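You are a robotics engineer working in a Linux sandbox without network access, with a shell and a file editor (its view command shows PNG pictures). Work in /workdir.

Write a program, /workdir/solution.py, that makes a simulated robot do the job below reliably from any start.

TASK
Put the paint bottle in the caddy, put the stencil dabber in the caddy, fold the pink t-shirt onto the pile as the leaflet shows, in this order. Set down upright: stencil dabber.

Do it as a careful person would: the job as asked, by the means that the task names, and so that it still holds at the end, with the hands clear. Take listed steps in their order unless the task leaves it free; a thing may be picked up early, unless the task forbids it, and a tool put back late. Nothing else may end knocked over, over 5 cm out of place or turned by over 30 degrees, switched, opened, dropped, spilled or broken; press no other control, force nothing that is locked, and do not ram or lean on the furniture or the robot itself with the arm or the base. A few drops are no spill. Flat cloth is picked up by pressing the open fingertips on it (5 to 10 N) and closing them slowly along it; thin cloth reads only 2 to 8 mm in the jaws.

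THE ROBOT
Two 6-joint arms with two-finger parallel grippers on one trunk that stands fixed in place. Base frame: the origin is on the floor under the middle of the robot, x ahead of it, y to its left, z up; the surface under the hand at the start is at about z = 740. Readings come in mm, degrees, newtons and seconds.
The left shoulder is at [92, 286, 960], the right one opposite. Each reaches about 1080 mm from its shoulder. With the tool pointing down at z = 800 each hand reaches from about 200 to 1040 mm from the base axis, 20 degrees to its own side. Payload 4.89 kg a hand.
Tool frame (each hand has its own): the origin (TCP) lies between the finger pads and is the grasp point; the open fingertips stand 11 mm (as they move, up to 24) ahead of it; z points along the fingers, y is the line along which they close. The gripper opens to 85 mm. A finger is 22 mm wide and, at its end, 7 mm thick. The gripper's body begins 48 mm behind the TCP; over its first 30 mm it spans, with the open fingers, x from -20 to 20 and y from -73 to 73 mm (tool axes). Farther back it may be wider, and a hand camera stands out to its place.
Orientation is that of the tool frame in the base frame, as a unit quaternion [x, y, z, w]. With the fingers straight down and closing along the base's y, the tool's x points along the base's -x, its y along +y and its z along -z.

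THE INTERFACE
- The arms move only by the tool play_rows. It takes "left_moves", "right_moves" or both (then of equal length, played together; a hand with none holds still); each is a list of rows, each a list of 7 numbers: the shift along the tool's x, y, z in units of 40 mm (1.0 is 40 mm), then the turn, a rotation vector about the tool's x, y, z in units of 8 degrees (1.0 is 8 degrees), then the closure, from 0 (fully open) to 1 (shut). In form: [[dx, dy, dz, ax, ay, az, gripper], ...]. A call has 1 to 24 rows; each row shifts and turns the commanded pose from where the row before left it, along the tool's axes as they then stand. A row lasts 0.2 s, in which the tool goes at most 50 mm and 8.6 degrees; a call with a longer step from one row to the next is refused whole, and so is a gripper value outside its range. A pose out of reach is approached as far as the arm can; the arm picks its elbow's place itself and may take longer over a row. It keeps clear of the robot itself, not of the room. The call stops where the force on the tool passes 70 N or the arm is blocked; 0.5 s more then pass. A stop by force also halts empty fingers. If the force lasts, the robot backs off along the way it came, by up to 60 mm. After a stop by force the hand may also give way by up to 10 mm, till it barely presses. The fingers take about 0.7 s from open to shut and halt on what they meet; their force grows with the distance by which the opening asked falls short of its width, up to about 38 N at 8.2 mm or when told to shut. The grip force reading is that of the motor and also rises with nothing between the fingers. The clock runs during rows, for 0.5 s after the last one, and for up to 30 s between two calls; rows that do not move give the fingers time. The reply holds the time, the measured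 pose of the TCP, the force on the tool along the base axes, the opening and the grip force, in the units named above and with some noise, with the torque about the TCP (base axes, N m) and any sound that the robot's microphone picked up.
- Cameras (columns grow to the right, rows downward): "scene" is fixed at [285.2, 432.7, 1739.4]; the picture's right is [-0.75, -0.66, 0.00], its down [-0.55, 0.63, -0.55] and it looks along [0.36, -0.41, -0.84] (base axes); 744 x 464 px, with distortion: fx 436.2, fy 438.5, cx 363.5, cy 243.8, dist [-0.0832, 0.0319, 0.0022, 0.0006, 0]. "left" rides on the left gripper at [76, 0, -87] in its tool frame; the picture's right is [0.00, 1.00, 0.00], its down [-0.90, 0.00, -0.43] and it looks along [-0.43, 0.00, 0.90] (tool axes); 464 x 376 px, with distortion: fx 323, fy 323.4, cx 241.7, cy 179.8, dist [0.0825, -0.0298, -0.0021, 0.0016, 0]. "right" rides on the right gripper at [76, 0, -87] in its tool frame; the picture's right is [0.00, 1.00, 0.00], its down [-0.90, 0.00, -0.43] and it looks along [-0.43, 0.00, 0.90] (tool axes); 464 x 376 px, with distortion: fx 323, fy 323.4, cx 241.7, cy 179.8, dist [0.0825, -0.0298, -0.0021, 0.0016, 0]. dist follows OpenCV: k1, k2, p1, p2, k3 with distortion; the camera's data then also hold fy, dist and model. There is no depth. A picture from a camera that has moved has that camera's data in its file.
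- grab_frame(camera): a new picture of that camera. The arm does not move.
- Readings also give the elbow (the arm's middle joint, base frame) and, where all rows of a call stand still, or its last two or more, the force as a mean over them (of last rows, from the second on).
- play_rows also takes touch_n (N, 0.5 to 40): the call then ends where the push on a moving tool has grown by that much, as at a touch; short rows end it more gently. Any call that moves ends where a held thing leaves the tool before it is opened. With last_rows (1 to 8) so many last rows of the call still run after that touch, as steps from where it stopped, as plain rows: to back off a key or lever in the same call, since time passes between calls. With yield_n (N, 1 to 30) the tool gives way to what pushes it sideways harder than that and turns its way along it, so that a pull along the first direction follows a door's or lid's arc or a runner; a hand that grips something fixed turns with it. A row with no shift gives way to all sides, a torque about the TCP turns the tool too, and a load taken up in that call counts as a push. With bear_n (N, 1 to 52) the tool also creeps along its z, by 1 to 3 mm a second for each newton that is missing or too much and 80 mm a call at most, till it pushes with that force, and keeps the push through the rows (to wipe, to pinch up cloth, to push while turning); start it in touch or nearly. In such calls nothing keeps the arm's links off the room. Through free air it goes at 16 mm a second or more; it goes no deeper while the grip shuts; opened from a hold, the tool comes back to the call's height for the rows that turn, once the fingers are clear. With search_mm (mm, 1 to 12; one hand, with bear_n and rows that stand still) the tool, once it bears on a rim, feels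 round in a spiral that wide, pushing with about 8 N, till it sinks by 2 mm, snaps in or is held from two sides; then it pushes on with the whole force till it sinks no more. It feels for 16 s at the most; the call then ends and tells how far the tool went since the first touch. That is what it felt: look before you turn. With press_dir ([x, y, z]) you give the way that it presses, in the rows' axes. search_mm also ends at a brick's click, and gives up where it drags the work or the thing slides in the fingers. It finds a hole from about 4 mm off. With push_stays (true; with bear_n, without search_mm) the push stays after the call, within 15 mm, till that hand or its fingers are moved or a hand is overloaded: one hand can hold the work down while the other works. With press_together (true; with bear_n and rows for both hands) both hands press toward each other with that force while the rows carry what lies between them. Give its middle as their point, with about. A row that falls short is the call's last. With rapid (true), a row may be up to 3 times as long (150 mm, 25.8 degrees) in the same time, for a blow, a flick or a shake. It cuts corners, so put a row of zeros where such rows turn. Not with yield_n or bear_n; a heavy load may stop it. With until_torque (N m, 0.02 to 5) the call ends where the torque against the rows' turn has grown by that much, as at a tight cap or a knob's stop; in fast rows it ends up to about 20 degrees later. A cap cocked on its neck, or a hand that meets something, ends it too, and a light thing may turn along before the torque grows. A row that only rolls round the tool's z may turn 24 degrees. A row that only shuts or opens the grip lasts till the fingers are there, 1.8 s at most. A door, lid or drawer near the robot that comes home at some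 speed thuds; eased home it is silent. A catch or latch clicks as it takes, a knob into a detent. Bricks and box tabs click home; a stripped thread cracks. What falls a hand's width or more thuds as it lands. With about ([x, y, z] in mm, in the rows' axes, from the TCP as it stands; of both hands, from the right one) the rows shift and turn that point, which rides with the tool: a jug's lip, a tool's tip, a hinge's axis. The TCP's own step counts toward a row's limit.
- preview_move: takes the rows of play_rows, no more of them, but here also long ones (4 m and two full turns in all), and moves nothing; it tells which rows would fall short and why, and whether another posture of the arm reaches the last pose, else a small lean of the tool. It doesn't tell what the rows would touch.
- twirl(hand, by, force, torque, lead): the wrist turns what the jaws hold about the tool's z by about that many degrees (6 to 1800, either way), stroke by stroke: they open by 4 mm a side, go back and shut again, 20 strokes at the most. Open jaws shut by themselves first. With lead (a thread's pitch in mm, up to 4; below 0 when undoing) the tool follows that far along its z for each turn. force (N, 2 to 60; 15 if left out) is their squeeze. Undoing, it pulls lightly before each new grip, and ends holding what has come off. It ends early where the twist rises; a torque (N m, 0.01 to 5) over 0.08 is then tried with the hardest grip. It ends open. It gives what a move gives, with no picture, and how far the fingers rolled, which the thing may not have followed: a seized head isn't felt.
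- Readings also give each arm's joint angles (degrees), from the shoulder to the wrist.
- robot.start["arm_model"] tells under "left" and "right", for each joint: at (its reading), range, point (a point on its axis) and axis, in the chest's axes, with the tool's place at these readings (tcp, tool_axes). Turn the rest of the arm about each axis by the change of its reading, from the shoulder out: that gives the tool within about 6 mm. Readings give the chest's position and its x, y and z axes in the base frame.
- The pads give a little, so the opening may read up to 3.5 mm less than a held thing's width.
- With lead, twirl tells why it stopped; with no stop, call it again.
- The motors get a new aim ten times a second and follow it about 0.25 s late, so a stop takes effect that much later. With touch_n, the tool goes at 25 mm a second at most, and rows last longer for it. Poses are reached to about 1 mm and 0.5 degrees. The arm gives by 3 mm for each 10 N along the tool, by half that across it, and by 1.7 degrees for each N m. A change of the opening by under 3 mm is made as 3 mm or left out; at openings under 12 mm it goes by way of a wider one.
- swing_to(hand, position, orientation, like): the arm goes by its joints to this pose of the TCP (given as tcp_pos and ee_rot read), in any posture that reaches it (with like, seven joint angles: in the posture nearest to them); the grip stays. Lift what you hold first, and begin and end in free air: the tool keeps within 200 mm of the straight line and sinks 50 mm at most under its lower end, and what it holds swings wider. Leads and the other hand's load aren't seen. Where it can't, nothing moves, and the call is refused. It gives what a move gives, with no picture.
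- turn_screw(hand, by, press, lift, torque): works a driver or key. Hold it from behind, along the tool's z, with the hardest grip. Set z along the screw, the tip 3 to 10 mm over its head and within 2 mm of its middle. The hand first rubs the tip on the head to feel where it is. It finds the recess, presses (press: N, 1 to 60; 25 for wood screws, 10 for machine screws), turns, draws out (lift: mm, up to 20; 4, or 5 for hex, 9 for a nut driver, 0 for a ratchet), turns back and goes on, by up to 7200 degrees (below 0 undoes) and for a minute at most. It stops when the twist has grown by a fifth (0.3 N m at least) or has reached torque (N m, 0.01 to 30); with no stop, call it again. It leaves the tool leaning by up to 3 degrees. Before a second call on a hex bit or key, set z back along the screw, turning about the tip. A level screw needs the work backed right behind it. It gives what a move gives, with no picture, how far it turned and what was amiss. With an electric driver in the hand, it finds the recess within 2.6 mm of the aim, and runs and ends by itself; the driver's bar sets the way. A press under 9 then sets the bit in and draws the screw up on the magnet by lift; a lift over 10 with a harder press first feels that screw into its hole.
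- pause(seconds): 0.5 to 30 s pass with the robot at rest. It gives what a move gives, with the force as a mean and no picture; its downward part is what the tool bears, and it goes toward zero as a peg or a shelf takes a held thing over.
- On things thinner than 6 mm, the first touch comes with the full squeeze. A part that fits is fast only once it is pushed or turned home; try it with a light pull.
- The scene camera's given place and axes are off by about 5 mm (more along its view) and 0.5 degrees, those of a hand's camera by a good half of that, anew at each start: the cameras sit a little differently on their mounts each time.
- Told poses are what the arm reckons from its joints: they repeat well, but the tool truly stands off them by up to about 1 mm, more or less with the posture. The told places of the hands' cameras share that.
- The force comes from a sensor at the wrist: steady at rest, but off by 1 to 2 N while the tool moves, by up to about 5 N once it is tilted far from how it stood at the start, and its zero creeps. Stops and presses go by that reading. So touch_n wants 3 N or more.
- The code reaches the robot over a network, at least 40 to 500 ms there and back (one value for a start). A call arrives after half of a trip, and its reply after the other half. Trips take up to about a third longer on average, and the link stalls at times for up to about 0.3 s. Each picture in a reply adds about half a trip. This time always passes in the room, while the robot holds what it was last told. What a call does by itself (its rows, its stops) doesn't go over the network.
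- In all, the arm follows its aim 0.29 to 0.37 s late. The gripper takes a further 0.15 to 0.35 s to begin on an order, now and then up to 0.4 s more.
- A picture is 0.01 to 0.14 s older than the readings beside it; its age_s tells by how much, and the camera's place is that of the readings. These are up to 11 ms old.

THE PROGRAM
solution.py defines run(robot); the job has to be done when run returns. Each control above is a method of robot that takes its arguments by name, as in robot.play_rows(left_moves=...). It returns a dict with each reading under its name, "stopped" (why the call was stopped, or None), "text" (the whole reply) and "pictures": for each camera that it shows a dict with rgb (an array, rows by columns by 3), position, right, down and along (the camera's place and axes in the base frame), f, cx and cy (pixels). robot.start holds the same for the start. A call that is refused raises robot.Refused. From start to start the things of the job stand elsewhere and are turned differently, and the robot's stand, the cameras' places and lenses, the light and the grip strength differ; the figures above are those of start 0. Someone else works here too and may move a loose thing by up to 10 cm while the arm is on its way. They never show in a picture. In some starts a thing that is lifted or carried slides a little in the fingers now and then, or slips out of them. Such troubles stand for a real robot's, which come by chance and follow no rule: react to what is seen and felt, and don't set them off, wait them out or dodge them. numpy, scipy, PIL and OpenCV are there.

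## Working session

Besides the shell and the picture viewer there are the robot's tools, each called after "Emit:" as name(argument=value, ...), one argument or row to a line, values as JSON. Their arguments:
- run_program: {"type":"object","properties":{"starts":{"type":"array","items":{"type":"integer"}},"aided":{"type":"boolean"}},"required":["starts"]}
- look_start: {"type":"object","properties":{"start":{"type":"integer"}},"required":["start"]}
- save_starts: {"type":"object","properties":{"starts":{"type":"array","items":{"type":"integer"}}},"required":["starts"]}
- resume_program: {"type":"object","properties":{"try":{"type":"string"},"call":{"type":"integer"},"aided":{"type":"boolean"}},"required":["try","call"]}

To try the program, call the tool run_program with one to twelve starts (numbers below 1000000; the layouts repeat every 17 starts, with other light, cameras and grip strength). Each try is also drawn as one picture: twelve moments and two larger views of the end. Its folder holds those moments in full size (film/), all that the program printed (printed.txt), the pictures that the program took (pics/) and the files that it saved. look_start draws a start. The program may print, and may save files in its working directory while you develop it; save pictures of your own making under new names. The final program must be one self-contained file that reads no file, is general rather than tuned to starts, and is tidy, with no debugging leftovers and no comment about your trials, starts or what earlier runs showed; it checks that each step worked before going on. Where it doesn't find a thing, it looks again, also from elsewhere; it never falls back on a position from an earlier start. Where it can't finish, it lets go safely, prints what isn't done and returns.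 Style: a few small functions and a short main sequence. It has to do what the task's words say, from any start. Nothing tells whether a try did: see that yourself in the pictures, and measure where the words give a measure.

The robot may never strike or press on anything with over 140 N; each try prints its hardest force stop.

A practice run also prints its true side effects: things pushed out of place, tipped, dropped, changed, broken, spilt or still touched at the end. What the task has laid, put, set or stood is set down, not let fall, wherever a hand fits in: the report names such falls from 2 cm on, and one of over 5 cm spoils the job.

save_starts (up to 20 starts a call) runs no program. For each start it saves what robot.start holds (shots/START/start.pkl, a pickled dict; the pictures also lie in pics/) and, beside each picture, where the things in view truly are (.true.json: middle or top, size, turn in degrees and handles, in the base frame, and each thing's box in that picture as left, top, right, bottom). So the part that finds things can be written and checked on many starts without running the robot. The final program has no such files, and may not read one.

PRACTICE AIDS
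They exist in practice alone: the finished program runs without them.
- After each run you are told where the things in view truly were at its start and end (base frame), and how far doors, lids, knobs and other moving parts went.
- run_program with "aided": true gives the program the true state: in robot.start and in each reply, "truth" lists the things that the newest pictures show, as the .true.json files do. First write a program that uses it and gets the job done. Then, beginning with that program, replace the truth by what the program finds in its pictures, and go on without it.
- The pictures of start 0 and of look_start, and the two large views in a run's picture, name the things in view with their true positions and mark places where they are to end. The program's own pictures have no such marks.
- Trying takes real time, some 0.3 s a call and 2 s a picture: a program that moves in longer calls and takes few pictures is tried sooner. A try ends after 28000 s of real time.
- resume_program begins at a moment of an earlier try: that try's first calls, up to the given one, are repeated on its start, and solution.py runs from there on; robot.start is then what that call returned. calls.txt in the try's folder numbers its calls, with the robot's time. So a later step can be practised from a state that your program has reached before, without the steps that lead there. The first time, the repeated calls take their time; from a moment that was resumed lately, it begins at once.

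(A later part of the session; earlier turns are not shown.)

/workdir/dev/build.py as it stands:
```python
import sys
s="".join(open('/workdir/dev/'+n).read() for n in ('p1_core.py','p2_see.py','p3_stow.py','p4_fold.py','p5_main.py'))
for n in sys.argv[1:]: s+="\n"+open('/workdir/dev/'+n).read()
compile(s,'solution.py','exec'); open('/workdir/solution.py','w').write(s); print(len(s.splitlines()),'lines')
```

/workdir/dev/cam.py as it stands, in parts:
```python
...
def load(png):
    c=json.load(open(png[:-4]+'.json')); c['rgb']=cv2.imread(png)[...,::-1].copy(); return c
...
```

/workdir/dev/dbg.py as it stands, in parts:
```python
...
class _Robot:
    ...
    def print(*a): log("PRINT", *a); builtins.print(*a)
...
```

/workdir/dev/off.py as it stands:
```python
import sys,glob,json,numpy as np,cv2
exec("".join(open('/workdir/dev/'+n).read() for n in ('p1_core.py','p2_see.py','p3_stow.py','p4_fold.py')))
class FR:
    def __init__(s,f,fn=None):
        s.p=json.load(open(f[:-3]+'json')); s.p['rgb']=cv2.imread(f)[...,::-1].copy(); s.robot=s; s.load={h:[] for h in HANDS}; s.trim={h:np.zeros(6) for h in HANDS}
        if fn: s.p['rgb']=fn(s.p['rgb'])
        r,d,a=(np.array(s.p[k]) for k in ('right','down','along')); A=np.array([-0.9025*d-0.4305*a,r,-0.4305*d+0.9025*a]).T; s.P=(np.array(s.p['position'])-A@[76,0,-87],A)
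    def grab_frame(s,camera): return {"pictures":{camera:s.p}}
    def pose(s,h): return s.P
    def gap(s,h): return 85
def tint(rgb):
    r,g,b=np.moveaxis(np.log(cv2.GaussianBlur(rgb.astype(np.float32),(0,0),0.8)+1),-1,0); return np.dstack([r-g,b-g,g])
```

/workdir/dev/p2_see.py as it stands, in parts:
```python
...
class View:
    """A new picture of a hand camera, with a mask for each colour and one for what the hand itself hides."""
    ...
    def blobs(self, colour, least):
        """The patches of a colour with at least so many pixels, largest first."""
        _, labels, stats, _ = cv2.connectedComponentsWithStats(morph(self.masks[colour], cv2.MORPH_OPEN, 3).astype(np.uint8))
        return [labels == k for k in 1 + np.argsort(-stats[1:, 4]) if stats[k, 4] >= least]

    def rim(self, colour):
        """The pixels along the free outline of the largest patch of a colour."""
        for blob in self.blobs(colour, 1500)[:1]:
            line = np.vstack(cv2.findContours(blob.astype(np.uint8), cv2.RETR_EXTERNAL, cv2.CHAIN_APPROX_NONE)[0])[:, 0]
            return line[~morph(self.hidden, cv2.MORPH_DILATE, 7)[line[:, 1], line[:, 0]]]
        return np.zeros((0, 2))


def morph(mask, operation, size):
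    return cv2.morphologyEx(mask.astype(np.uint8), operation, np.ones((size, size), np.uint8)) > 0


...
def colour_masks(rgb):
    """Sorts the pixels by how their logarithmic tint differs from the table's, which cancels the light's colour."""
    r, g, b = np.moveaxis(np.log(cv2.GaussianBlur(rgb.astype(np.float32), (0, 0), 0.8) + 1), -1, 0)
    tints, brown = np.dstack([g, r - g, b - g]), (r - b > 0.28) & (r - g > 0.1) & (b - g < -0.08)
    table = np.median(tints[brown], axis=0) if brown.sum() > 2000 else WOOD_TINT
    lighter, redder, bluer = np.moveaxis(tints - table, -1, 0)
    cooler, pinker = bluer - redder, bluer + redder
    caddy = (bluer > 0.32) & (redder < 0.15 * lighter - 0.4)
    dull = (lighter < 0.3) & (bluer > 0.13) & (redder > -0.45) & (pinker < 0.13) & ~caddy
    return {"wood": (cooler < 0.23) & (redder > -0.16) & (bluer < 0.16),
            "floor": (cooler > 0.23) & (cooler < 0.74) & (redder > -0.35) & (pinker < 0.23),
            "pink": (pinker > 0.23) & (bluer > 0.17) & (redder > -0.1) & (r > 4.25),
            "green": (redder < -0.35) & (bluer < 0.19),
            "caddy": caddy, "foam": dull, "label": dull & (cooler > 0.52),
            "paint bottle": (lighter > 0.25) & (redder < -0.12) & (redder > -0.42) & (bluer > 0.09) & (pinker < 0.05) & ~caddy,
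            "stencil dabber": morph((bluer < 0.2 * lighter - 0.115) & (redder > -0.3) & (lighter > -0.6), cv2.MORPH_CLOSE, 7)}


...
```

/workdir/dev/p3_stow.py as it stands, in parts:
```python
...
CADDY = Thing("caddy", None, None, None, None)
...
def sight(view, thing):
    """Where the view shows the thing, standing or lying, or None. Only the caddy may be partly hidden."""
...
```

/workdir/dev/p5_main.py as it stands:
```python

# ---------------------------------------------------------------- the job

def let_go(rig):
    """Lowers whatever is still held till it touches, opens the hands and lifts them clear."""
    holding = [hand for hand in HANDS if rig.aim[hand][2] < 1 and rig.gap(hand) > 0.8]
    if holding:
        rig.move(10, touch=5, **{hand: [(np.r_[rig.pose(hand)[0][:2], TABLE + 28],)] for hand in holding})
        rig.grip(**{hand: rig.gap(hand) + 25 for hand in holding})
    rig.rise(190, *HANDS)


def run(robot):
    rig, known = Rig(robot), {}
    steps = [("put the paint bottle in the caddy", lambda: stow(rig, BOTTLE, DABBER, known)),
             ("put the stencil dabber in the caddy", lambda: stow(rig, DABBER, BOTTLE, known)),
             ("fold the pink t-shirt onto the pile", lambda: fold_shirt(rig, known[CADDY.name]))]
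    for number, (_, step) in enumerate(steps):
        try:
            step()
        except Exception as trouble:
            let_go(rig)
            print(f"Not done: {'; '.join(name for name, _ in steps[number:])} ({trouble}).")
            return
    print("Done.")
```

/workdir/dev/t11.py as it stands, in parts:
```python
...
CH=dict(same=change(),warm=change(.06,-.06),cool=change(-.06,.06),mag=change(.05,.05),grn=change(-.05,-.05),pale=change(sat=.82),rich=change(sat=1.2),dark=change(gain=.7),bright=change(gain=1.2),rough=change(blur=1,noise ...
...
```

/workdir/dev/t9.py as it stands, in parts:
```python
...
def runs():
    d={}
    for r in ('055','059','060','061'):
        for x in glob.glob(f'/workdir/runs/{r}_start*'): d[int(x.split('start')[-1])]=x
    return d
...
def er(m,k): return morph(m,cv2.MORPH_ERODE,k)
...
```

```bash
cd /workdir/dev && cat p4_fold.py
```

```text
# ---------------------------------------------------------------- the shirt

def mirrored(half):
    half = np.array(half, float)
    return np.vstack([half, half[-2::-1] * [1, -1]])


# Outlines as (u, v): the spread shirt from the middle of its hem, a folded one from its middle.
SHIRT = mirrored([(0, 167), (263, 167), (249, 206), (338, 261), (409, 140), (440, 66), (451, 54), (438, 28), (435, 0)])
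FOLDED = mirrored([(-107, 70), (-99, 82), (-56, 86), (82, 90), (89, 88), (98, 59), (109, 48), (100, 25), (98, 0)])
PINCHES = {"left": (34, 155), "right": (337, 248)}  # the hem's corner and the sleeve's tip
PINCH_GAP, HOVER = 30.0, 16.0
RELEASES = {"left": 33.0, "right": -31.0}  # the v at which each pinch is let go
HALF_WIDTH = {"left": 80.0, "right": 89.5}  # where the crease is to lie; the narrower hem stays hidden under the shoulders
RELEASE_HEIGHT = {"left": 12.0, "right": 18.0}
HEM_GRIPS = {"left": 60.0, "right": -60.0}
HEM_OVERHANG, FOLD_OVERHANG = 23.0, 32.0
FOLDED_LENGTH, HEM_REACH = 223.0, 188.0  # from the fold to the collar's points, and to the fingers that lay the hem
PILE_TOP, BEHIND_PILE = 42.0, (218, 0, 148)
Site = namedtuple("Site", "edge obstacles")  # the frame of the table's edge, and points round the things near the shirt
WORK_Y = (-130.0, -100.0)  # where both arms reach the shirt best


def shirt_views(rig, shirt):
    rig.park("left")
    return [look(rig, "right", shirt(u), 440, shirt.yaw, tilt) for u, tilt in ((100, 10), (420, 22))]


def calibrate(rig, views, shirt):
    """Finds how the right camera sits on its mount from views of the spread shirt. Returns the shirt's frame."""
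    rims = [view.rim("pink")[::4] for view in views]
    spread = np.array([3, 3, 3, 0.3, 0.3, 0.3])

    def misfit(x):
        for view in views:
            view.mount(x[3:])
        points = np.vstack([view.points(rim, 3) for view, rim in zip(views, rims) if len(rim)])
        return np.r_[np.sqrt(np.log1p((distances(Frame(x, x[2]).local(points), SHIRT) / 3) ** 2)), 1.5 * x[3:] / spread]

    best = least_squares(misfit, np.r_[shirt.origin[:2], shirt.yaw, np.zeros(6)], x_scale=np.r_[3, 3, 0.3, spread], max_nfev=25).x
    rig.trim["right"] = best[3:]
    for view in views:
        view.mount(best[3:])
    return Frame(best, best[2])


def find_shirt(rig):
    """The frame of the spread shirt."""
    rig.park("left")
    for place in ((760, -180), (700, -420), (700, 40), (950, -180)):
        points = outline([look(rig, "right", place, 480, tilt=14)], "pink", 3)
        if len(points) < 200:
            continue
        shirt, _ = fit_outline(points, SHIRT, Frame(points.mean(0) - [200, 0, 0]), (80, 30, 8))
        views = [look(rig, "right", shirt(190, -60), 400, 90, 4), *shirt_views(rig, shirt),
                 look(rig, "right", shirt(190, 60), 400, -90, 4)]
        points = outline(views, "pink", 3)
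        if len(points) > 200:
            shirt, share = fit_outline(points, SHIRT, shirt)
            if share > 0.5:
                return calibrate(rig, views, shirt)
    raise Trouble("the spread shirt was not found")


def find_edge(rig, shirt):
    """A frame on the table's near edge before the shirt, headed across the table."""
    for before in (20, 130):
        view = look(rig, "right", shirt(-before), 400, shirt.yaw, 4)
        wood, floor = morph(view.masks["wood"], cv2.MORPH_OPEN, 3), morph(view.masks["floor"], cv2.MORPH_OPEN, 9)
        rim = np.argwhere(wood & ~morph(wood, cv2.MORPH_ERODE, 3) & morph(floor, cv2.MORPH_DILATE, 7))[:, ::-1]
        if len(rim) < 60:
            continue
        u, v = shirt.local(view.points(rim, 0)).T
        lines = [(slope, at) for slope in np.arange(-0.2, 0.2, 0.005) for at in np.arange(-200, 40, 2)]
        slope, at = max(lines, key=lambda line: np.count_nonzero(np.abs(u - line[0] * v - line[1]) < 2))
        near = np.abs(u - slope * v - at) < 4
        if near.sum() > 60 and np.ptp(v[near]) > 150:
            slope, at = np.polyfit(v[near], u[near], 1)
            return Frame(shirt(at), shirt.yaw - np.degrees(np.arctan(slope)))
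    raise Trouble("the table's edge was not found")


def border(frame, u, v):
    """Points all round a rectangle with these half sides."""
    return np.array([frame(*place) for t in np.linspace(-1, 1, 11) for k in (1, -1)
                     for place in ((t * u, k * v), (k * u, t * v))])


def overhang(hem, edge):
    return -edge.local(hem)[0]


def fingertips(place, axes, gap=None):
    """The waypoint that brings the lowest corner of the fingertips to a place."""
    return on_tips(place + 11 * np.clip(axes[2, 0] * 10, -1, 1) * axes[:, 0], axes, gap)


def press(rig, ways, depth):
    """Follows ways that end with the fingertips hovering over the cloth, then presses on it with about 7 N."""
    rig.rise(150, *ways)
    rig.must("the shirt", **ways)
    idle = {hand: rig.push(hand) for hand in ways}
    rig.must("the shirt", 7, **{hand: [(way[-1][0] - (HOVER + depth) * UP,)] for hand, way in ways.items()})
    deeper = {hand: np.clip(0.3 * (7 - rig.push(hand) + idle[hand]), -2, 2) for hand in ways}
    if max(np.abs(list(deeper.values()))) > 0.6:
        rig.move(**{hand: [(rig.aim[hand][0] - deeper[hand] * UP,)] for hand in ways})


def slide(rig, cloth, goal, spots, depth):
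    """Presses on the cloth at each hand's spot (u, v) and slides it to the goal."""
    tools = {hand: reaching(hand, [cloth(*spot, 130), goal(*spot, 30)], cloth.yaw) for hand, spot in spots.items()}
    ways = {hand: [fingertips(cloth(*spot, z), tools[hand], SHUT) for z in (130, HOVER)] for hand, spot in spots.items()}
    press(rig, ways, depth)
    ends = {hand: rig.aim[hand][0] + goal(*spot) - cloth(*spot) for hand, spot in spots.items()}
    spin = turn(UP, goal.yaw - cloth.yaw)
    rig.move(12, **{hand: [(end, spin @ tools[hand]), (), (end + 26 * UP,)] for hand, end in ends.items()})
    rig.rise(190, *HANDS)


def clear_goal(cloth, shift, yaw, polygon, obstacles):
    """The cloth's frame after this shift and turn, or after as much of it as the obstacles leave room for."""
    way = [Frame(cloth() + k * shift, cloth.yaw + k * (yaw - cloth.yaw)) for k in np.linspace(0, 1, 13)]
    room = np.array([-max(cv2.pointPolygonTest(np.float32(polygon), point, True) for point in frame.local(obstacles))
                     for frame in way])
    return way[np.argmin(np.r_[room > min(20, room[0] - 8), False]) - 1]


def arrange(rig, cloth, see, depth, site, wanted):
    """Slides the cloth square before the robot, with its near end so far over the edge. Returns its frame and outline."""
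    edge, obstacles = site
    for _ in range(6):
        cloth, polygon = see(rig, cloth)
        hang, v = overhang(cloth(), edge), polygon[0, 1] - 13
        astray, askew = np.clip(cloth()[1], *WORK_Y) - cloth()[1], np.clip(cloth.yaw - edge.yaw, -1, 1)
        aside = clear_goal(cloth, astray * edge.axes[:, 1], edge.yaw, polygon, obstacles)
        near = clear_goal(cloth, (hang - wanted) * edge.axes[:, 0], edge.yaw + askew, polygon, obstacles)
        if polygon[:, 0].max() > 300 and (abs(cloth.local(aside())[1]) > 22 or abs(aside.yaw - cloth.yaw) > 2.5):
            v *= np.sign(cloth.local(aside(180))[1])
            goal, spots = aside, {"left": (max(hang, 4) + 24, v), "right": (320, v)}
        elif not -7 < cloth.local(near())[0] < 10:
            u = wanted + 26 if hang < wanted else min(polygon[:, 0].max() - 80, 230)
            goal, spots = near, {"left": (u, v), "right": (u, -v)}
        else:
            return cloth, polygon
        slide(rig, cloth, goal, spots, depth)
        cloth = goal
    raise Trouble("the shirt would not slide to the table's edge")


def pat(rig, cloth, height, gap, **spots):
    """Presses the cloth down to this height at each hand's spots (u, v), so that its creases set."""
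    def dabs(hand, spot, heights):
        axes = reaching(hand, [cloth(*spot, height + 56)], cloth.yaw)
        return [fingertips(cloth(*spot, height + z), axes, gap) for z in heights]

    rig.rise(150, *spots)
    rig.must("the creases", **{hand: dabs(hand, places[0], (110, 56)) for hand, places in spots.items()})
    rig.must("the creases", **{hand: [point for spot in places for point in dabs(hand, spot, (56, 10, 0, 0, 46, 56))]
                               for hand, places in spots.items()})
    rig.rise(190, *spots)


def fold_arc(hand, shirt, side, release, least):
    """The way of one hand from its pinch over the crease to its release, leaning as little as its reach allows."""
    u, start = PINCHES[hand]
    for lean in range(least, 46, 3):
        swivel, way = 0.8 * np.clip(heading(shirt(u, side * start) - SHOULDER[hand]) - shirt.yaw, -lean, lean), []
        for k in (1 - np.cos(np.linspace(0, np.pi, 15))) / 2:
            height = 2 + 0.72 * (start - HALF_WIDTH[hand]) * max(np.sin(np.pi * k), 0) ** 0.9 + k * (RELEASE_HEIGHT[hand] - 2)
            place = shirt(u, side * (start + k * (release - start)), height)
            way.append(fingertips(place, tool(shirt.yaw + swivel * (1 - 2 * k), lean)))
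        if all(in_reach(hand, *point[:2]) for point in way):
            break
    return way


def plan_side(rig, shirt, side, widen):
    """Each hand's way in and its arc. To the right side they come in low, and the left hand leans to pass under the right arm."""
    for lean in (0, 24, 33, 42):
        arcs = {hand: fold_arc(hand, shirt, side, RELEASES[hand] + 2 * widen[hand], lean * (hand == "left")) for hand in HANDS}
        ways = {hand: [fingertips(shirt(u, side * v + aside * (side < 0), z), arcs[hand][0][1], PINCH_GAP)
                       for aside, z in ((150, 130), (60, 60), (0, HOVER + 12), (0, HOVER))] for hand, (u, v) in PINCHES.items()}
        if rig.reaches(**{hand: ways[hand] + [(point[0] + 20 * UP, point[1]) for point in arcs[hand][2::2]] for hand in HANDS}):
            break
    return ways, arcs


def pinching(rig):
    return all(0.8 < rig.gap(hand) < 15 for hand in HANDS)


def try_side(rig, shirt, side, widen):
    """Pinches the hem's corner and the sleeve's tip and lays them in. If one is lost, the other is laid back."""
    ways, arcs = plan_side(rig, shirt, side, widen)
    press(rig, ways, 1.5)
    rig.grip(left=SHUT, right=SHUT)
    laid = pinching(rig) and rig.move(**{hand: arc[1:] for hand, arc in arcs.items()}) and pinching(rig)
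    if not laid:
        reached = np.argmin([np.linalg.norm(point[0] - rig.pose("right")[0]) for point in arcs["right"]])
        rig.move(**{hand: [(point[0] + 5 * UP, point[1]) for point in arc[reached::-1]] for hand, arc in arcs.items()})
    onward = shirt.axes[:, 1] * side * (-1 if laid else 1)
    rig.move(6, **{hand: [(rig.aim[hand][0] + 10 * onward + 2 * UP, None, 26), (), ()] for hand in HANDS})
    rig.move(20, **{hand: [(rig.aim[hand][0] + 8 * onward + 30 * UP,)] for hand in HANDS})
    rig.move(**{hand: way[:1] for hand, way in ways.items()})
    return laid


def see_shirt(rig, guess, folded=()):
    """The shirt's frame, fitted to what is not folded yet, and its whole outline in that frame."""
    points = outline(shirt_views(rig, guess), "pink", 5 if folded else 3)
    spread = np.all([side * guess.local(points)[:, 1] < 65 for side in (0, *folded)], axis=0)
    if spread.sum() < 150:
        raise Trouble("the shirt is no longer in sight")
    shirt, _ = fit_outline(points[spread], SHIRT, guess, (12, 3) if folded else (60, 12, 3))
    return shirt, shirt.local(points)


def extents(points, side):
    """How far the outline stands out to one side at the hem, the waist and the sleeves."""
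    return np.array([np.percentile(np.r_[0, side * points[np.abs(points[:, 0] - u) < 40, 1]], 80) for u in (60, 200, 340)])


def fold_side(rig, shirt, side, widen, folded):
    """Folds one side and its sleeve in. Returns the shirt's frame and the place of the crease."""
    for _ in range(4):
        try_side(rig, shirt, side, widen)
        shirt, points = see_shirt(rig, shirt, (*folded, side))
        if extents(points, side).max() < 125:
            return shirt, extents(points, side)
        shirt, points = see_shirt(rig, shirt, folded)
    raise Trouble("a side of the shirt would not fold in")


def see_spread(rig, guess):
    return see_shirt(rig, guess)[0], SHIRT


def see_folded(views, guess, height):
    """The frame at the middle of the near end of the folded cloth, and the rectangle round it."""
    points = outline(views, "pink", height)
    if len(points) < 150:
        raise Trouble("the shirt is no longer in sight")
    box, length, width = bounding_box(points, guess.yaw)
    return Frame(box(-length / 2), box.yaw), mirrored([(0, width / 2), (length, width / 2), (length, 0)])


def see_strip(rig, guess):
    return see_folded(shirt_views(rig, guess), guess, 6)


def see_packet(rig, guess):
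    rig.park("left")
    return see_folded([look(rig, "right", guess(140), 400, guess.yaw, 8)], guess, 14)


def press_sides(rig, guess, site):
    """Sets both long creases and flattens the sleeves' tips."""
    strip, polygon = arrange(rig, guess, see_strip, 0, site, 0)
    left, right = ([(u, side * (polygon[0, 1] - 18 + u / 44)) for u in np.linspace(70, 385, 10)] for side in (1, -1))
    pat(rig, strip, 2, SHUT, left=left[:6], right=right[:6])
    rig.park("left")
    pat(rig, strip, 3, SHUT, right=right[6:] + [(340, -50), (345, 0), (345, 36)] + left[:5:-1])
    return strip


def scoop(place, axes, gap):
    """The waypoint that brings the tip of the lower finger to a place."""
    upward = axes[:, 1] * np.sign(axes[2, 1])
    return on_tips(place + gap / 2 * upward + 13 * (gap / OPEN) ** 2.5 * axes[:, 2], axes, gap)


def edge_tools(brink, spots, pitch, splay):
    """Two hands keep their cameras outward; the right one alone is turned over, which leaves its wrist room for towing."""
    turns = {"right": (splay, 0 if "left" in spots else 180), "left": (np.clip(splay - 20, -25, -10), 180)}
    return {hand: edge_tool(brink, pitch, *turns[hand]) for hand in spots}


def take_end(rig, brink, spots, hang):
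    """Takes the overhanging end of the cloth by its faces, at each hand's v. Returns the pitch and splay used."""
    rig.rise(190, *spots)
    rig.must("the table's edge", **{hand: [on_tips(brink(30, spots[hand] * 1.5, 170), axes, OPEN)]
                                    for hand, axes in edge_tools(brink, spots, 75, 0).items()})
    for pitch, splay in [(pitch, splay) for pitch in range(42, 70, 4) for splay in (3, 10, -4, -11)]:
        tools, low = edge_tools(brink, spots, pitch, splay), max(-32, 21 - OPEN * np.cos(np.radians(pitch)))

        def ways(*steps):
            return {hand: [scoop(brink(u, spots[hand], z), tools[hand], gap) for u, z, gap in steps] for hand in spots}

        over, behind, under = (-hang - 16, 70, OPEN), (-hang - 16, low, OPEN), (-9, low, OPEN)
        closing = (-8, low / 2, 70), (-6, 3, 44), (-4, 6, 12)
        if rig.reaches(**ways(over, behind, (-hang - 28, low - 8, OPEN), (-6, low - 8, OPEN), under, *closing)):
            if rig.move(**ways(over, behind)) and rig.move(12, **ways(under)) and rig.move(5, touch=22, **ways(*closing)):
                rig.grip(**dict.fromkeys(spots, SHUT))
                return pitch, splay
            rig.move(12, **ways(behind, over))
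            brink = Frame(brink(-2), brink.yaw)
    raise Trouble("the shirt's end is out of reach")


def back_off(rig, away, gap, *hands):
    """Opens the upper finger and draws the lower one out from under the cloth by this shift."""
    ways = {}
    for hand in hands:
        position, axes, _ = rig.aim[hand]
        opened = position + axes[:, 1] * np.sign(axes[:, 1] @ (36 * UP - away)) * (gap - rig.gap(hand)) / 2
        ways[hand] = [(opened, None, gap), (), (), (opened + away,)]
    rig.move(8, **ways)
    rig.rise(190, *hands)


def fold_hem(rig, strip, site):
    """Takes the hem at the table's edge, draws the shirt near and lays the hem just short of the collar."""
    for _ in range(3):
        strip, _ = arrange(rig, strip, see_strip, 0, site, HEM_OVERHANG)
        hang = min(overhang(strip(0, v), site.edge) for v in HEM_GRIPS.values())
        brink = Frame(strip(hang), strip.yaw)
        pitch, splay = take_end(rig, brink, HEM_GRIPS, hang)
        if pinching(rig):
            break
        back_off(rig, brink(-36) - brink(), 40, *HANDS)
    else:
        raise Trouble("the hem could not be taken")
    return lay_hem(rig, brink, pitch, splay)


def see_collar(rig, brink):
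    """While the hem is held up: the u of the collar's points and the v midway between the shoulders."""
    u, v = brink.local(outline([View(rig, "right")], "pink", 4)).T
    collar = np.percentile(np.r_[0, u[(np.abs(v) < 80) & (u > 190)]], 98)
    shoulders = v[np.abs(collar - 45 - u) < 20]
    if collar < 190 or not pinching(rig):
        raise Trouble("the hem could not be lifted")
    return collar, (shoulders.min() + shoulders.max()) / 2 if len(shoulders) and 160 < np.ptp(shoulders) < 210 else 0


def lay_hem(rig, brink, pitch, splay):
    """Lifts the held hem, which draws the shirt near, and swings it taut round the fold onto the collar."""
    def ways(count, *knots):
        return {hand: [on_tips(brink(u, v + aside, z), edge_tools(brink, HEM_GRIPS, tilt, splay)[hand])
                       for (u, aside, z), tilt in curve(count, *knots)] for hand, v in HEM_GRIPS.items()}

    apex = (0, 0, 270), 80
    rig.must("the lift", **ways(12, ((-4, 0, 6), pitch), ((-2, 0, 100), max(pitch, 66)), apex))
    rig.move(right=[(), ()])
    collar, middle = see_collar(rig, brink)
    fold, aside = collar - FOLDED_LENGTH, middle + 3  # towing will draw the hem back to the right
    for last in range(140, 85, -5):
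        arc = [(15, 215, 88), (70, 172, 108), (128, 134, 125), (168, 76, 135), (HEM_REACH, 21, 140)]
        laying = ways(22, apex, *[((fold + u, aside * u / HEM_REACH, z), min(tilt, last)) for u, z, tilt in arc])
        if rig.reaches(**{hand: way[3::3] + [(way[-1][0] + brink.axes @ [40, 0, 20],)] for hand, way in laying.items()}):
            break
    rig.must("the collar", **laying)
    back_off(rig, brink(36) - brink(), 30, *HANDS)
    return Frame(brink(fold), brink.yaw)


def press_fold(rig, guess):
    """Sets the crease across the shirt, and those at the hem's corners."""
    packet, polygon = see_packet(rig, guess)
    if polygon[:, 0].max() > FOLDED_LENGTH + 50:
        raise Trouble("the hem did not stay on the collar")
    v = polygon[0, 1] - 24
    pat(rig, packet, 5, 24, right=[(12, v), (12, v - 16), (12, 16 - v), (12, -v)])
    pat(rig, packet, 3, SHUT, right=[(u, side * (v + 9)) for side in (-1, 1) for u in (150, 175, 200)])
    return packet


def find_pile(rig, last=None):
    """The frame of the pile's top shirt, headed toward its collar."""
    for place in ([last.origin] if last else []) + [(720, -560), (720, -780), (560, -520), (900, -560), (720, -340)]:
        points = outline([look(rig, "right", place, 450, tilt=6)], "green", PILE_TOP - 8)
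        if len(points) > 100:
            pile = bounding_box(points, 0)[0]
            points = outline([look(rig, "right", pile(20), 360, pile.yaw, 4)], "green", PILE_TOP - 8)
        if len(points) > 300:
            pile, share = fit_outline(points, FOLDED, bounding_box(points, 0)[0], (8, 3))
            if share > 0.6:
                return pile
    raise Trouble("the pile was not found")


def turn_over(rig, packet, site, pile):
    """Takes the folded shirt by its fold and turns it over onto the pile. Returns the pile's frame."""
    for _ in range(3):
        packet, polygon = arrange(rig, packet, see_packet, -4, site, FOLD_OVERHANG)
        pile, hang = find_pile(rig, pile), overhang(packet(), site.edge)
        brink = Frame(packet(hang), packet.yaw)
        pitch, splay = take_end(rig, brink, {"right": 0}, hang)
        if 2.5 < rig.gap("right") < 20:
            break
        back_off(rig, brink(-36) - brink(), 50, "right")
    else:
        raise Trouble("the folded shirt could not be taken")
    tow(rig, brink, pile, pitch, splay)
    roll_back(rig, pile, splay, hang + 6 - polygon[:, 0].max() / 2)
    return pile


def towing(splay, count, *knots):
    """The right hand's way through knots (place, heading, pitch), pitched further where the arm is too short."""
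    way = []
    for place, yaw, pitch in curve(count, *knots):
        poses = [on_tips(place, edge_tool(Frame(place, yaw), pitch + more, splay, 180)) for more in range(25)]
        way.append(next((pose for pose in poses if in_reach("right", *pose[:2])), poses[-1]))
    return way


def tow(rig, brink, pile, pitch, splay):
    """Tows the shirt by its fold across the pile till its open end drops behind it. Hanging free, it would pleat."""
    ahead, back = brink.yaw, pile.yaw + 180
    lifted = brink(50, 0, 140), ahead, 78
    rig.must("the lift", right=towing(
        splay, 10, (brink(-4, 0, 6), ahead, pitch), (brink(15, 0, 90), ahead, max(pitch, 62)), lifted))
    rig.must("the pile", right=towing(
        splay, 70, lifted, (brink(65, -45, 143), ahead + 45, 83), (brink(110, -110, 145), ahead + 95, 85),
        (pile(-30, 150, 148), back - 82, 85), (pile(-20, 10, 165), back - 82, 85), (pile(10, -36, 170), back - 50, 87),
        (pile(70, -24, 165), back - 4, 94), (pile(170, -2, 150), back, 118), (pile(208, 0, 130), back, 124),
        (pile(*BEHIND_PILE), back, 126)))
    if rig.gap("right") < 2.5:
        raise Trouble("the folded shirt slipped from the fingers")


def roll_back(rig, pile, splay, end):
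    """Draws the shirt back over the pile's far edge, which turns it face up, and lets go with the fingers at this u."""
    away = pile(-36, 0, 26) - pile()
    for last in range(140, 100, -5):
        path = [(BEHIND_PILE[::2], 126), ((170, 150), 116), ((115, 152), 108), ((60, 162), 110), ((10, 165), 118),
                ((-35, 125), min(130, last)), ((end + 14, 74), last - 4), ((end, 57), last)]
        laying = towing(splay, 34, *[(pile(u, 0, z), pile.yaw + 180, pitch) for (u, z), pitch in path])
        if rig.reaches(right=laying[3::2] + [(laying[-1][0] + away,)]):
            break
    rig.must("the pile", right=laying)
    rig.move(4, right=[(laying[-1][0] + 8 * pile.axes[:, 0],), ()])  # straightens the fold, whose corners trail
    back_off(rig, away, 26, "right")


def smooth(rig, pile):
    """Pats the laid shirt flat."""
    rows = (55, 15, -25, -62, -96)
    pat(rig, pile, PILE_TOP + 4, 30, right=[(u, 0) for u in rows[1:4]] + [(u, 56) for u in rows[::-1]] + [(u, -56) for u in rows])


def check_on_pile(rig, pile):
    points = outline([look(rig, "right", pile(20), 380, pile.yaw, 4)], "pink", PILE_TOP + 16)
    if len(points) < 200:
        raise Trouble("the shirt is not on the pile")
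    off = np.abs(np.r_[np.percentile(pile.local(points), [1, 99], axis=0)] - [[-110, -90], [110, 90]]).max()
    if off > 20:
        raise Trouble(f"the shirt lies {off:.0f} mm off the pile's edges")


def fold_shirt(rig, caddy):
    shirt = find_shirt(rig)
    edge, pile = find_edge(rig, shirt), find_pile(rig)
    site = Site(edge, np.vstack([border(caddy, 70, 45), border(pile, 115, 95)]))
    shirt, _ = arrange(rig, shirt, see_spread, 1.5, site, 0)
    shirt, crease = fold_side(rig, shirt, -1, dict.fromkeys(HANDS, 0), ())
    widen = {hand: np.clip(0.6 * (HALF_WIDTH[hand] - at), -8, 8) for hand, at in zip(HANDS, crease[::2])}
    shirt, _ = fold_side(rig, shirt, 1, widen, (-1,))
    packet = fold_hem(rig, press_sides(rig, shirt, site), site)
    pile = turn_over(rig, press_fold(rig, packet), site, pile)
    smooth(rig, pile)
    check_on_pile(rig, pile)
```

```bash
cd /workdir/dev && python3 - <<'E'
import pickle
O=pickle.load(open('/tmp/O.pkl','rb'))
for c in ('bright','dark','pale','warm','cool','grn'):
    print(c,[o[4].split('runs/')[-1] for o in O if o[0]=='pink' and o[1]==c and o[2]=='new' and not o[3]])
E
python3 -c "
from off import *
print(sight(View(FR('/workdir/runs/061_start352/pics/008_left.png'),'left'),CADDY))
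"; cat t9.py
```

```text
bright ['059_start8/pics/160_right.png', '059_start8/pics/140_right.png', '059_start8/pics/265_right.png', '055_start11/pics/121_right.png', '055_start11/pics/109_right.png', '055_start10/pics/190_right.png', '055_start10/pics/236_right.png', '055_start10/pics/121_right.png', '055_start10/pics/226_right.png', '060_start355/pics/121_right.png', '060_start356/pics/191_right.png', '060_start356/pics/133_right.png', '060_start356/pics/151_right.png', '061_start347/pics/171_right.png', '061_start5031/pics/127_right.png', '061_start5017/pics/186_right.png', '061_start5017/pics/106_right.png', '061_start5019/pics/224_right.png', '061_start5019/pics/102_right.png', '061_start5019/pics/144_right.png', '061_start5019/pics/187_right.png', '061_start5022/pics/144_right.png', '061_start5022/pics/160_right.png', '061_start5022/pics/130_right.png', '061_start5022/pics/179_right.png']
dark ['059_start8/pics/140_right.png', '059_start14/pics/244_right.png', '059_start15/pics/246_right.png', '059_start9/pics/226_right.png', '059_start5/pics/235_right.png', '059_start7/pics/213_right.png', '060_start351/pics/221_right.png', '061_start5021/pics/237_right.png', '061_start5019/pics/224_right.png']
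pale ['059_start15/pics/246_right.png', '059_start5/pics/235_right.png', '059_start7/pics/213_right.png', '060_start351/pics/221_right.png', '060_start356/pics/151_right.png', '061_start5019/pics/102_right.png', '061_start5019/pics/187_right.png']
warm ['061_start5019/pics/102_right.png', '061_start5019/pics/187_right.png', '061_start5022/pics/160_right.png', '061_start5022/pics/130_right.png']
cool ['059_start15/pics/246_right.png', '059_start5/pics/235_right.png', '059_start7/pics/213_right.png', '060_start351/pics/221_right.png']
grn ['059_start15/pics/246_right.png', '059_start5/pics/235_right.png', '059_start7/pics/213_right.png', '060_start351/pics/221_right.png']
Sighting(frame=<off.Frame object at 0x7fdeab64ea50>, upright=True, score=np.float64(2.951283002069337))
from off import *
import os,pickle
from multiprocessing import Pool
def runs():
    d={}
    for r in ('055','059','060','061'):
        for x in glob.glob(f'/workdir/runs/{r}_start*'): d[int(x.split('start')[-1])]=x
    return d
def layout(s):
    T={}
    for f in glob.glob(f'/workdir/shots/*/pics/*.true.json'):
        if int(f.split('/')[3])%17==s%17:
            for t in json.load(open(f))['things']:
                if 'centre' in t: T[t['name']]=t
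    for f in glob.glob(f'/workdir/runs/0[45][0-9]_start{s%17}/store.pkl')[:1]:
        for p in pickle.load(open(f,'rb'))[:12]:
            for t in p['truth']: T.setdefault(t['name'],t)
    return T
def er(m,k): return morph(m,cv2.MORPH_ERODE,k)
def job(a):
    s,d=a; T=layout(s); P={}
    def add(n,x): P.setdefault(n,[]).append(x)
    for f in sorted(glob.glob(d+'/pics/*_left.png'))[1:7]:
        R=FR(f); v=View(R,'left'); t=tint(R.p['rgb']); c=T['caddy']; F=Frame(c['centre'],c['yaw']+90)
        if v.masks['wood'].sum()>30000: add('woodL',t[v.masks['wood']])
        m=er(v.silhouette([F.origin+shapes(CADDY,True)[0]@F.axes.T]),13)&~morph(v.hidden,cv2.MORPH_DILATE,9)
        if m.sum()>3000 and v.masks['caddy'][m].mean()>0.3 and np.linalg.norm(v.eye[:2]-F.origin[:2])<150: add('caddy',t[m])
        m=er(morph(v.masks['floor'],cv2.MORPH_OPEN,15),9)
        if m.sum()>3000: add('floorL',t[m&(t[...,2]>3.6)&(t[...,2]<5.2)])
    for f in sorted(glob.glob(d+'/pics/*_right.png'))[1:]:
        R=FR(f); v=View(R,'right'); t=tint(R.p['rgb'])
        if v.masks['wood'].sum()>30000: add('woodR',t[er(morph(v.masks['wood'],cv2.MORPH_CLOSE,7),7)][::5])
        for n in ('pink','green'):
            for b in v.blobs(n,5000)[:1]: add(n,t[er(b,5)][::5])
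    return s,{n:np.vstack(x) for n,x in P.items()}
if __name__=='__main__':
    R=dict(Pool(8).map(job,runs().items()))
    for n in ('woodL','woodR','caddy','floorL','pink','green'):
        print(n)
        for name,fn in (('red',lambda t:t[:,0]),('blue',lambda t:t[:,1]),('b-r',lambda t:t[:,1]-t[:,0]),('r+b',lambda t:t[:,1]+t[:,0]),('g',lambda t:t[:,2])):
            A=np.array([np.percentile(fn(P[n]),[1,50,99]) for P in R.values() if n in P])
            print(f"  {name:5} p1 min {A[:,0].min():.2f} | median {A[:,1].min():.2f} {np.median(A[:,1]):.2f} {A[:,1].max():.2f} sd {A[:,1].std():.3f} | p99 max {A[:,2].max():.2f}")
```

```bash
cd /workdir/dev && cat > t12.py <<'E'
from off import *
from t11 import CH
rows=[]
for f,c in [('061_start5019/pics/102_right.png','warm'),('061_start5022/pics/160_right.png','bright'),('060_start356/pics/151_right.png','pale'),('059_start15/pics/246_right.png','cool'),('059_start8/pics/140_right.png','dark')]:
    f='/workdir/runs/'+f; row=[]
    for cc in ('same',c):
        R=FR(f,CH[cc]); v=View(R,'left'); im=R.p['rgb'][...,::-1].copy()
        for x,y in v.rim('pink').astype(int): im[y,x]=(0,255,0)
        cv2.putText(im,cc,(5,20),0,0.6,(0,255,255),2); row.append(im)
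    rows.append(np.vstack(row))
cv2.imwrite('/tmp/a.png',cv2.resize(np.hstack(rows),None,fx=0.85,fy=0.85,interpolation=cv2.INTER_AREA))
E
python3 t12.py
```

```text
(no output)
```

View /tmp/a.png

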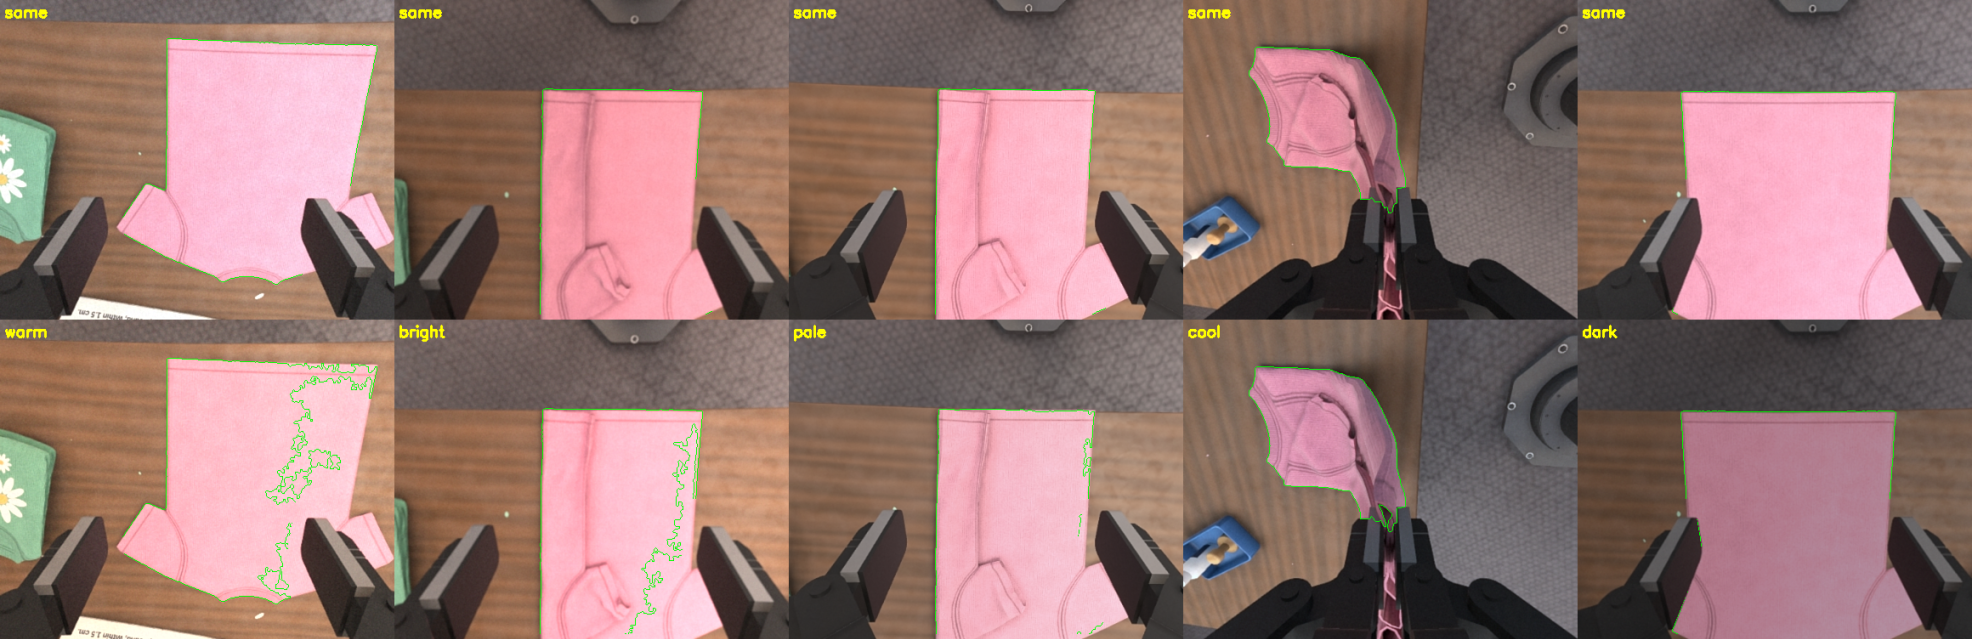

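```bash
cd /workdir/dev && cat > t13.py <<'E'
from t9 import *
def job(a):
    s,d=a; P=[];W=[];Wd=[]
    for f in sorted(glob.glob(d+'/pics/*_right.png'))[1:]:
        R=FR(f); v=View(R,'right'); t=tint(R.p['rgb']); r=t[...,0]+t[...,2]
        if v.masks['wood'].sum()<10000: continue
        tb=np.median(t[v.masks['wood']],0); x=np.dstack([t[...,0],t[...,1],t[...,0]-tb[0],t[...,1]-tb[1],t[...,2]-tb[2],r])
        pk=np.zeros(v.size,bool)
        for b in v.blobs('pink',3000)[:1]: pk=morph(b,cv2.MORPH_CLOSE,15); P.append(x[er(pk,5)][::3])
        m=er((t[...,2]>5.2)&~morph(pk,cv2.MORPH_DILATE,9)&~v.hidden&(t[...,0]<0.15)&(t[...,0]>-0.15),5); W.append(x[m])
        Wd.append(x[er(v.masks['wood'],5)][::9])
    return s,np.vstack(P),np.vstack(W),np.vstack(Wd)
if __name__=='__main__':
    for s,P,W,Wd in sorted(Pool(8).map(job,runs().items()),key=lambda a:-np.mean(a[1][:,5]>5.52))[:22]:
        pk=P[:,2]+P[:,3]
        print(s,f"clip {np.mean(P[:,5]>5.52):.2f} pink p.5: pinker {np.percentile(pk,.5):.2f} redder {np.percentile(P[:,2],.5):.2f} bluer {np.percentile(P[:,3],.5):.2f} abs {np.percentile(P[:,0]+P[:,1],.5):.2f} | white p99 pinker {np.percentile(W[:,2]+W[:,3],99):.2f} redder {np.percentile(W[:,2],99):.2f} abs {np.percentile(W[:,0]+W[:,1],99):.2f} | wood r max {np.percentile(Wd[:,5],99.9):.2f}")
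E
python3 t13.py
```

```text
multiprocessing.pool.RemoteTraceback: 
"""
Traceback (most recent call last):
  File "/workdir/dev/t13.py", line 12, in job
    return s,np.vstack(P),np.vstack(W),np.vstack(Wd)
             ~~~~~~~~~^^^
ValueError: need at least one array to concatenate
"""

The above exception was the direct cause of the following exception:

Traceback (most recent call last):
  File "/workdir/dev/t13.py", line 14, in <module>
    for s,P,W,Wd in sorted(Pool(8).map(job,runs().items()),key=lambda a:-np.mean(a[1][:,5]>5.52))[:22]:
                           ~~~~~~~~~~~^^^^^^^^^^^^^^^^^^^^
ValueError: need at least one array to concatenate
```

```bash
cd /workdir/dev && sed -i 's/Pool(8).map(job,runs().items())/Pool(8).map(job,[a for a in runs().items() if a[0]!=352])/' t13.py && python3 t13.py
```

```text
5019 clip 0.88 pink p.5: pinker 0.23 redder -0.09 bluer 0.28 abs 0.29 | white p99 pinker -0.03 redder -0.22 abs 0.01 | wood r max 5.35
8 clip 0.44 pink p.5: pinker 0.25 redder -0.04 bluer 0.26 abs 0.31 | white p99 pinker -0.03 redder -0.22 abs 0.03 | wood r max 5.27
355 clip 0.39 pink p.5: pinker 0.37 redder 0.05 bluer 0.29 abs 0.44 | white p99 pinker -0.02 redder -0.20 abs 0.03 | wood r max 5.24
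5017 clip 0.36 pink p.5: pinker 0.35 redder 0.02 bluer 0.29 abs 0.42 | white p99 pinker -0.03 redder -0.19 abs 0.05 | wood r max 5.25
5022 clip 0.34 pink p.5: pinker 0.34 redder 0.02 bluer 0.29 abs 0.41 | white p99 pinker -0.02 redder -0.22 abs 0.04 | wood r max 5.23
10 clip 0.34 pink p.5: pinker 0.28 redder 0.02 bluer 0.26 abs 0.38 | white p99 pinker -0.04 redder -0.22 abs 0.06 | wood r max 5.24
2 clip 0.18 pink p.5: pinker 0.23 redder 0.02 bluer 0.24 abs 0.28 | white p99 pinker -0.01 redder -0.18 abs 0.03 | wood r max 5.18
347 clip 0.16 pink p.5: pinker 0.37 redder 0.05 bluer 0.28 abs 0.45 | white p99 pinker -0.03 redder -0.21 abs 0.04 | wood r max 5.20
356 clip 0.12 pink p.5: pinker 0.32 redder -0.02 bluer 0.30 abs 0.37 | white p99 pinker -0.02 redder -0.24 abs 0.02 | wood r max 5.24
15 clip 0.11 pink p.5: pinker 0.30 redder 0.04 bluer 0.27 abs 0.36 | white p99 pinker -0.00 redder -0.20 abs 0.04 | wood r max 5.30
5028 clip 0.10 pink p.5: pinker 0.40 redder 0.08 bluer 0.29 abs 0.42 | white p99 pinker -0.01 redder -0.20 abs 0.01 | wood r max 5.40
1 clip 0.09 pink p.5: pinker 0.16 redder -0.02 bluer 0.23 abs 0.20 | white p99 pinker -0.01 redder -0.20 abs 0.01 | wood r max 5.13
345 clip 0.07 pink p.5: pinker 0.39 redder 0.10 bluer 0.29 abs 0.44 | white p99 pinker -0.02 redder -0.19 abs 0.02 | wood r max 5.25
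5031 clip 0.07 pink p.5: pinker 0.35 redder 0.02 bluer 0.29 abs 0.46 | white p99 pinker -0.02 redder -0.22 abs 0.09 | wood r max 5.16
7 clip 0.05 pink p.5: pinker 0.17 redder -0.02 bluer 0.22 abs 0.22 | white p99 pinker -0.01 redder -0.21 abs 0.04 | wood r max 5.15
6 clip 0.04 pink p.5: pinker 0.22 redder 0.01 bluer 0.24 abs 0.27 | white p99 pinker 0.00 redder -0.20 abs 0.04 | wood r max 5.17
11 clip 0.03 pink p.5: pinker 0.24 redder 0.01 bluer 0.24 abs 0.32 | white p99 pinker -0.03 redder -0.22 abs 0.05 | wood r max 5.21
344 clip 0.03 pink p.5: pinker 0.40 redder 0.08 bluer 0.30 abs 0.43 | white p99 pinker -0.02 redder -0.22 abs 0.00 | wood r max 5.12
5021 clip 0.01 pink p.5: pinker 0.41 redder 0.10 bluer 0.29 abs 0.43 | white p99 pinker -0.00 redder -0.21 abs 0.01 | wood r max 5.10
340 clip 0.00 pink p.5: pinker 0.39 redder 0.09 bluer 0.29 abs 0.44 | white p99 pinker -0.00 redder -0.21 abs 0.04 | wood r max 5.09
14 clip 0.00 pink p.5: pinker 0.30 redder 0.05 bluer 0.26 abs 0.33 | white p99 pinker -0.02 redder -0.19 abs 0.01 | wood r max 5.06
5 clip 0.00 pink p.5: pinker 0.28 redder 0.04 bluer 0.25 abs 0.31 | white p99 pinker -0.01 redder -0.21 abs 0.01 | wood r max 5.18
```

```bash
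cd /workdir/dev && python3 - <<'E'
s=open('p2_see.py').read()
s=s.replace('''            "pink": (pinker > 0.23) & (bluer > 0.17) & (redder > -0.1) & (r > 4.25),
''','''            "pink": (bluer > 0.17) & (r > 4.25) & np.where(glaring, pinker > 0.07, (pinker > 0.23) & (redder > -0.1)),
''')
s=s.replace('''    cooler, pinker = bluer - redder, bluer + redder
''','''    cooler, pinker, glaring = bluer - redder, bluer + redder, r > np.log(246)
''')
open('p2_see.py','w').write(s)
E
time python3 t11.py; python3 t12.py
```

```text
                       same   warm   cool    mag    grn   pale   rich   dark bright  rough
caddy            old      0      3      0      3      0      0      0      0      0      0 of 98
caddy            new      0      0      0      0      0      0      0      0      0      0 of 98
paint bottle     old      0      0      0      0      0     43      0      0      0      0 of 75
paint bottle     new      0      0      0      0      0      0      0      0      0      0 of 75
stencil dabber   old      0      0      0      0      0      0      0      0      0      0 of 84
stencil dabber   new      0      0      0      0      0      0      0      0      0      0 of 84
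pink             old      0      3      6      2      8      6      1      9     18      0 of 174
pink             new      0      2      4      0      4      4      0      9      4      0 of 174
green            old      0      0      2      1      0      0      0      0      0      0 of 26
green            new      0      0      0      0      0      0      0      0      0      0 of 26
real	2m55.724s
user	5m35.946s
sys	0m9.264s
```

View /tmp/a.png

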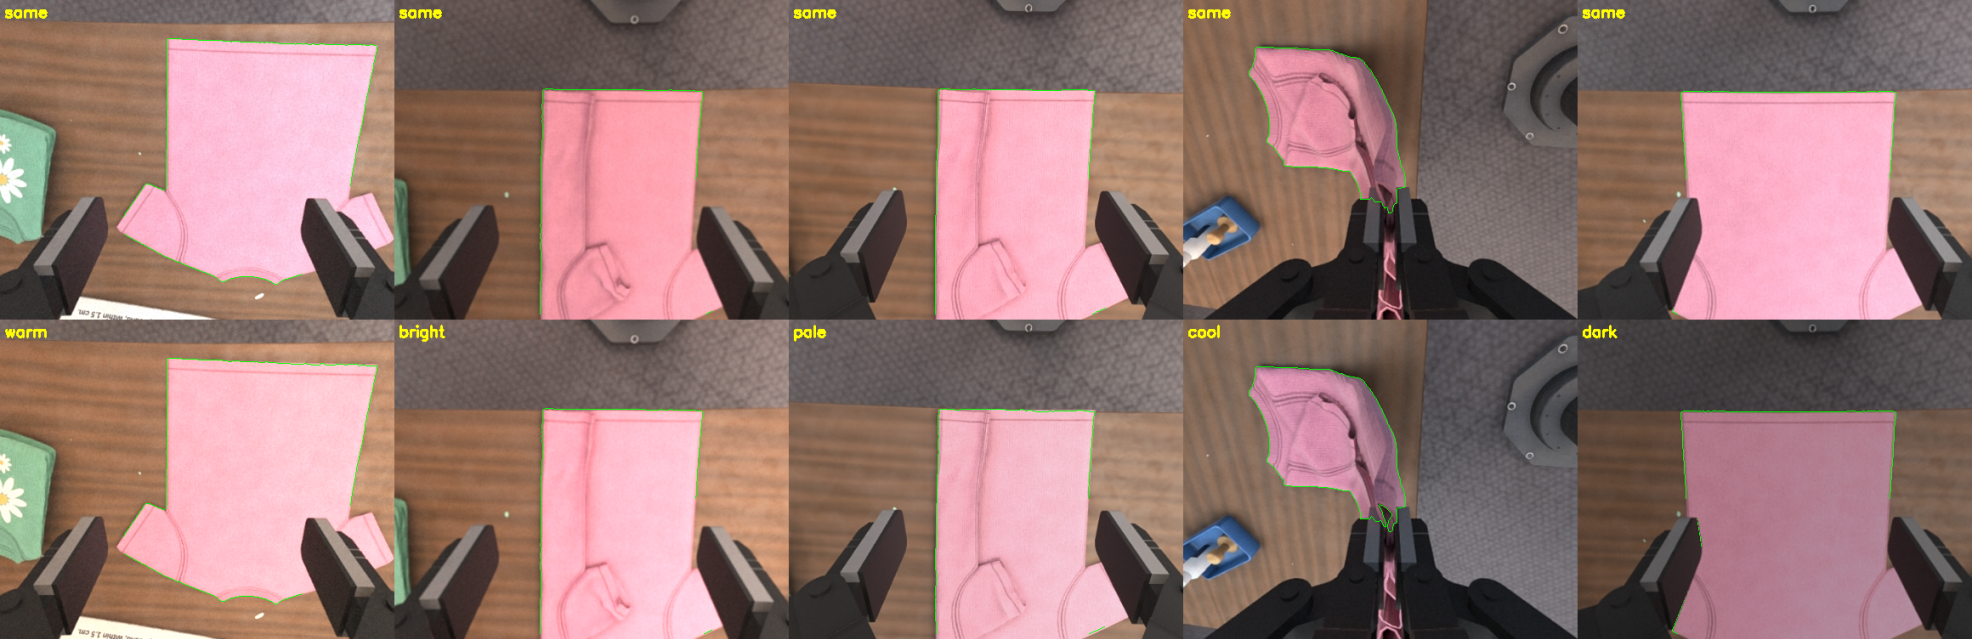

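```bash
cd /workdir/dev && python3 build.py && python3 -c "
import ast;s=open('/workdir/solution.py').read();ast.parse(s);print(len(s.splitlines()),max(map(len,s.splitlines())))" && cp /workdir/solution.py good_062.py; python3 -c "print([(s,s%17) for s in range(7004,7016)])"
```

```text
1000 lines
1000 130
[(7004, 0), (7005, 1), (7006, 2), (7007, 3), (7008, 4), (7009, 5), (7010, 6), (7011, 7), (7012, 8), (7013, 9), (7014, 10), (7015, 11)]
```

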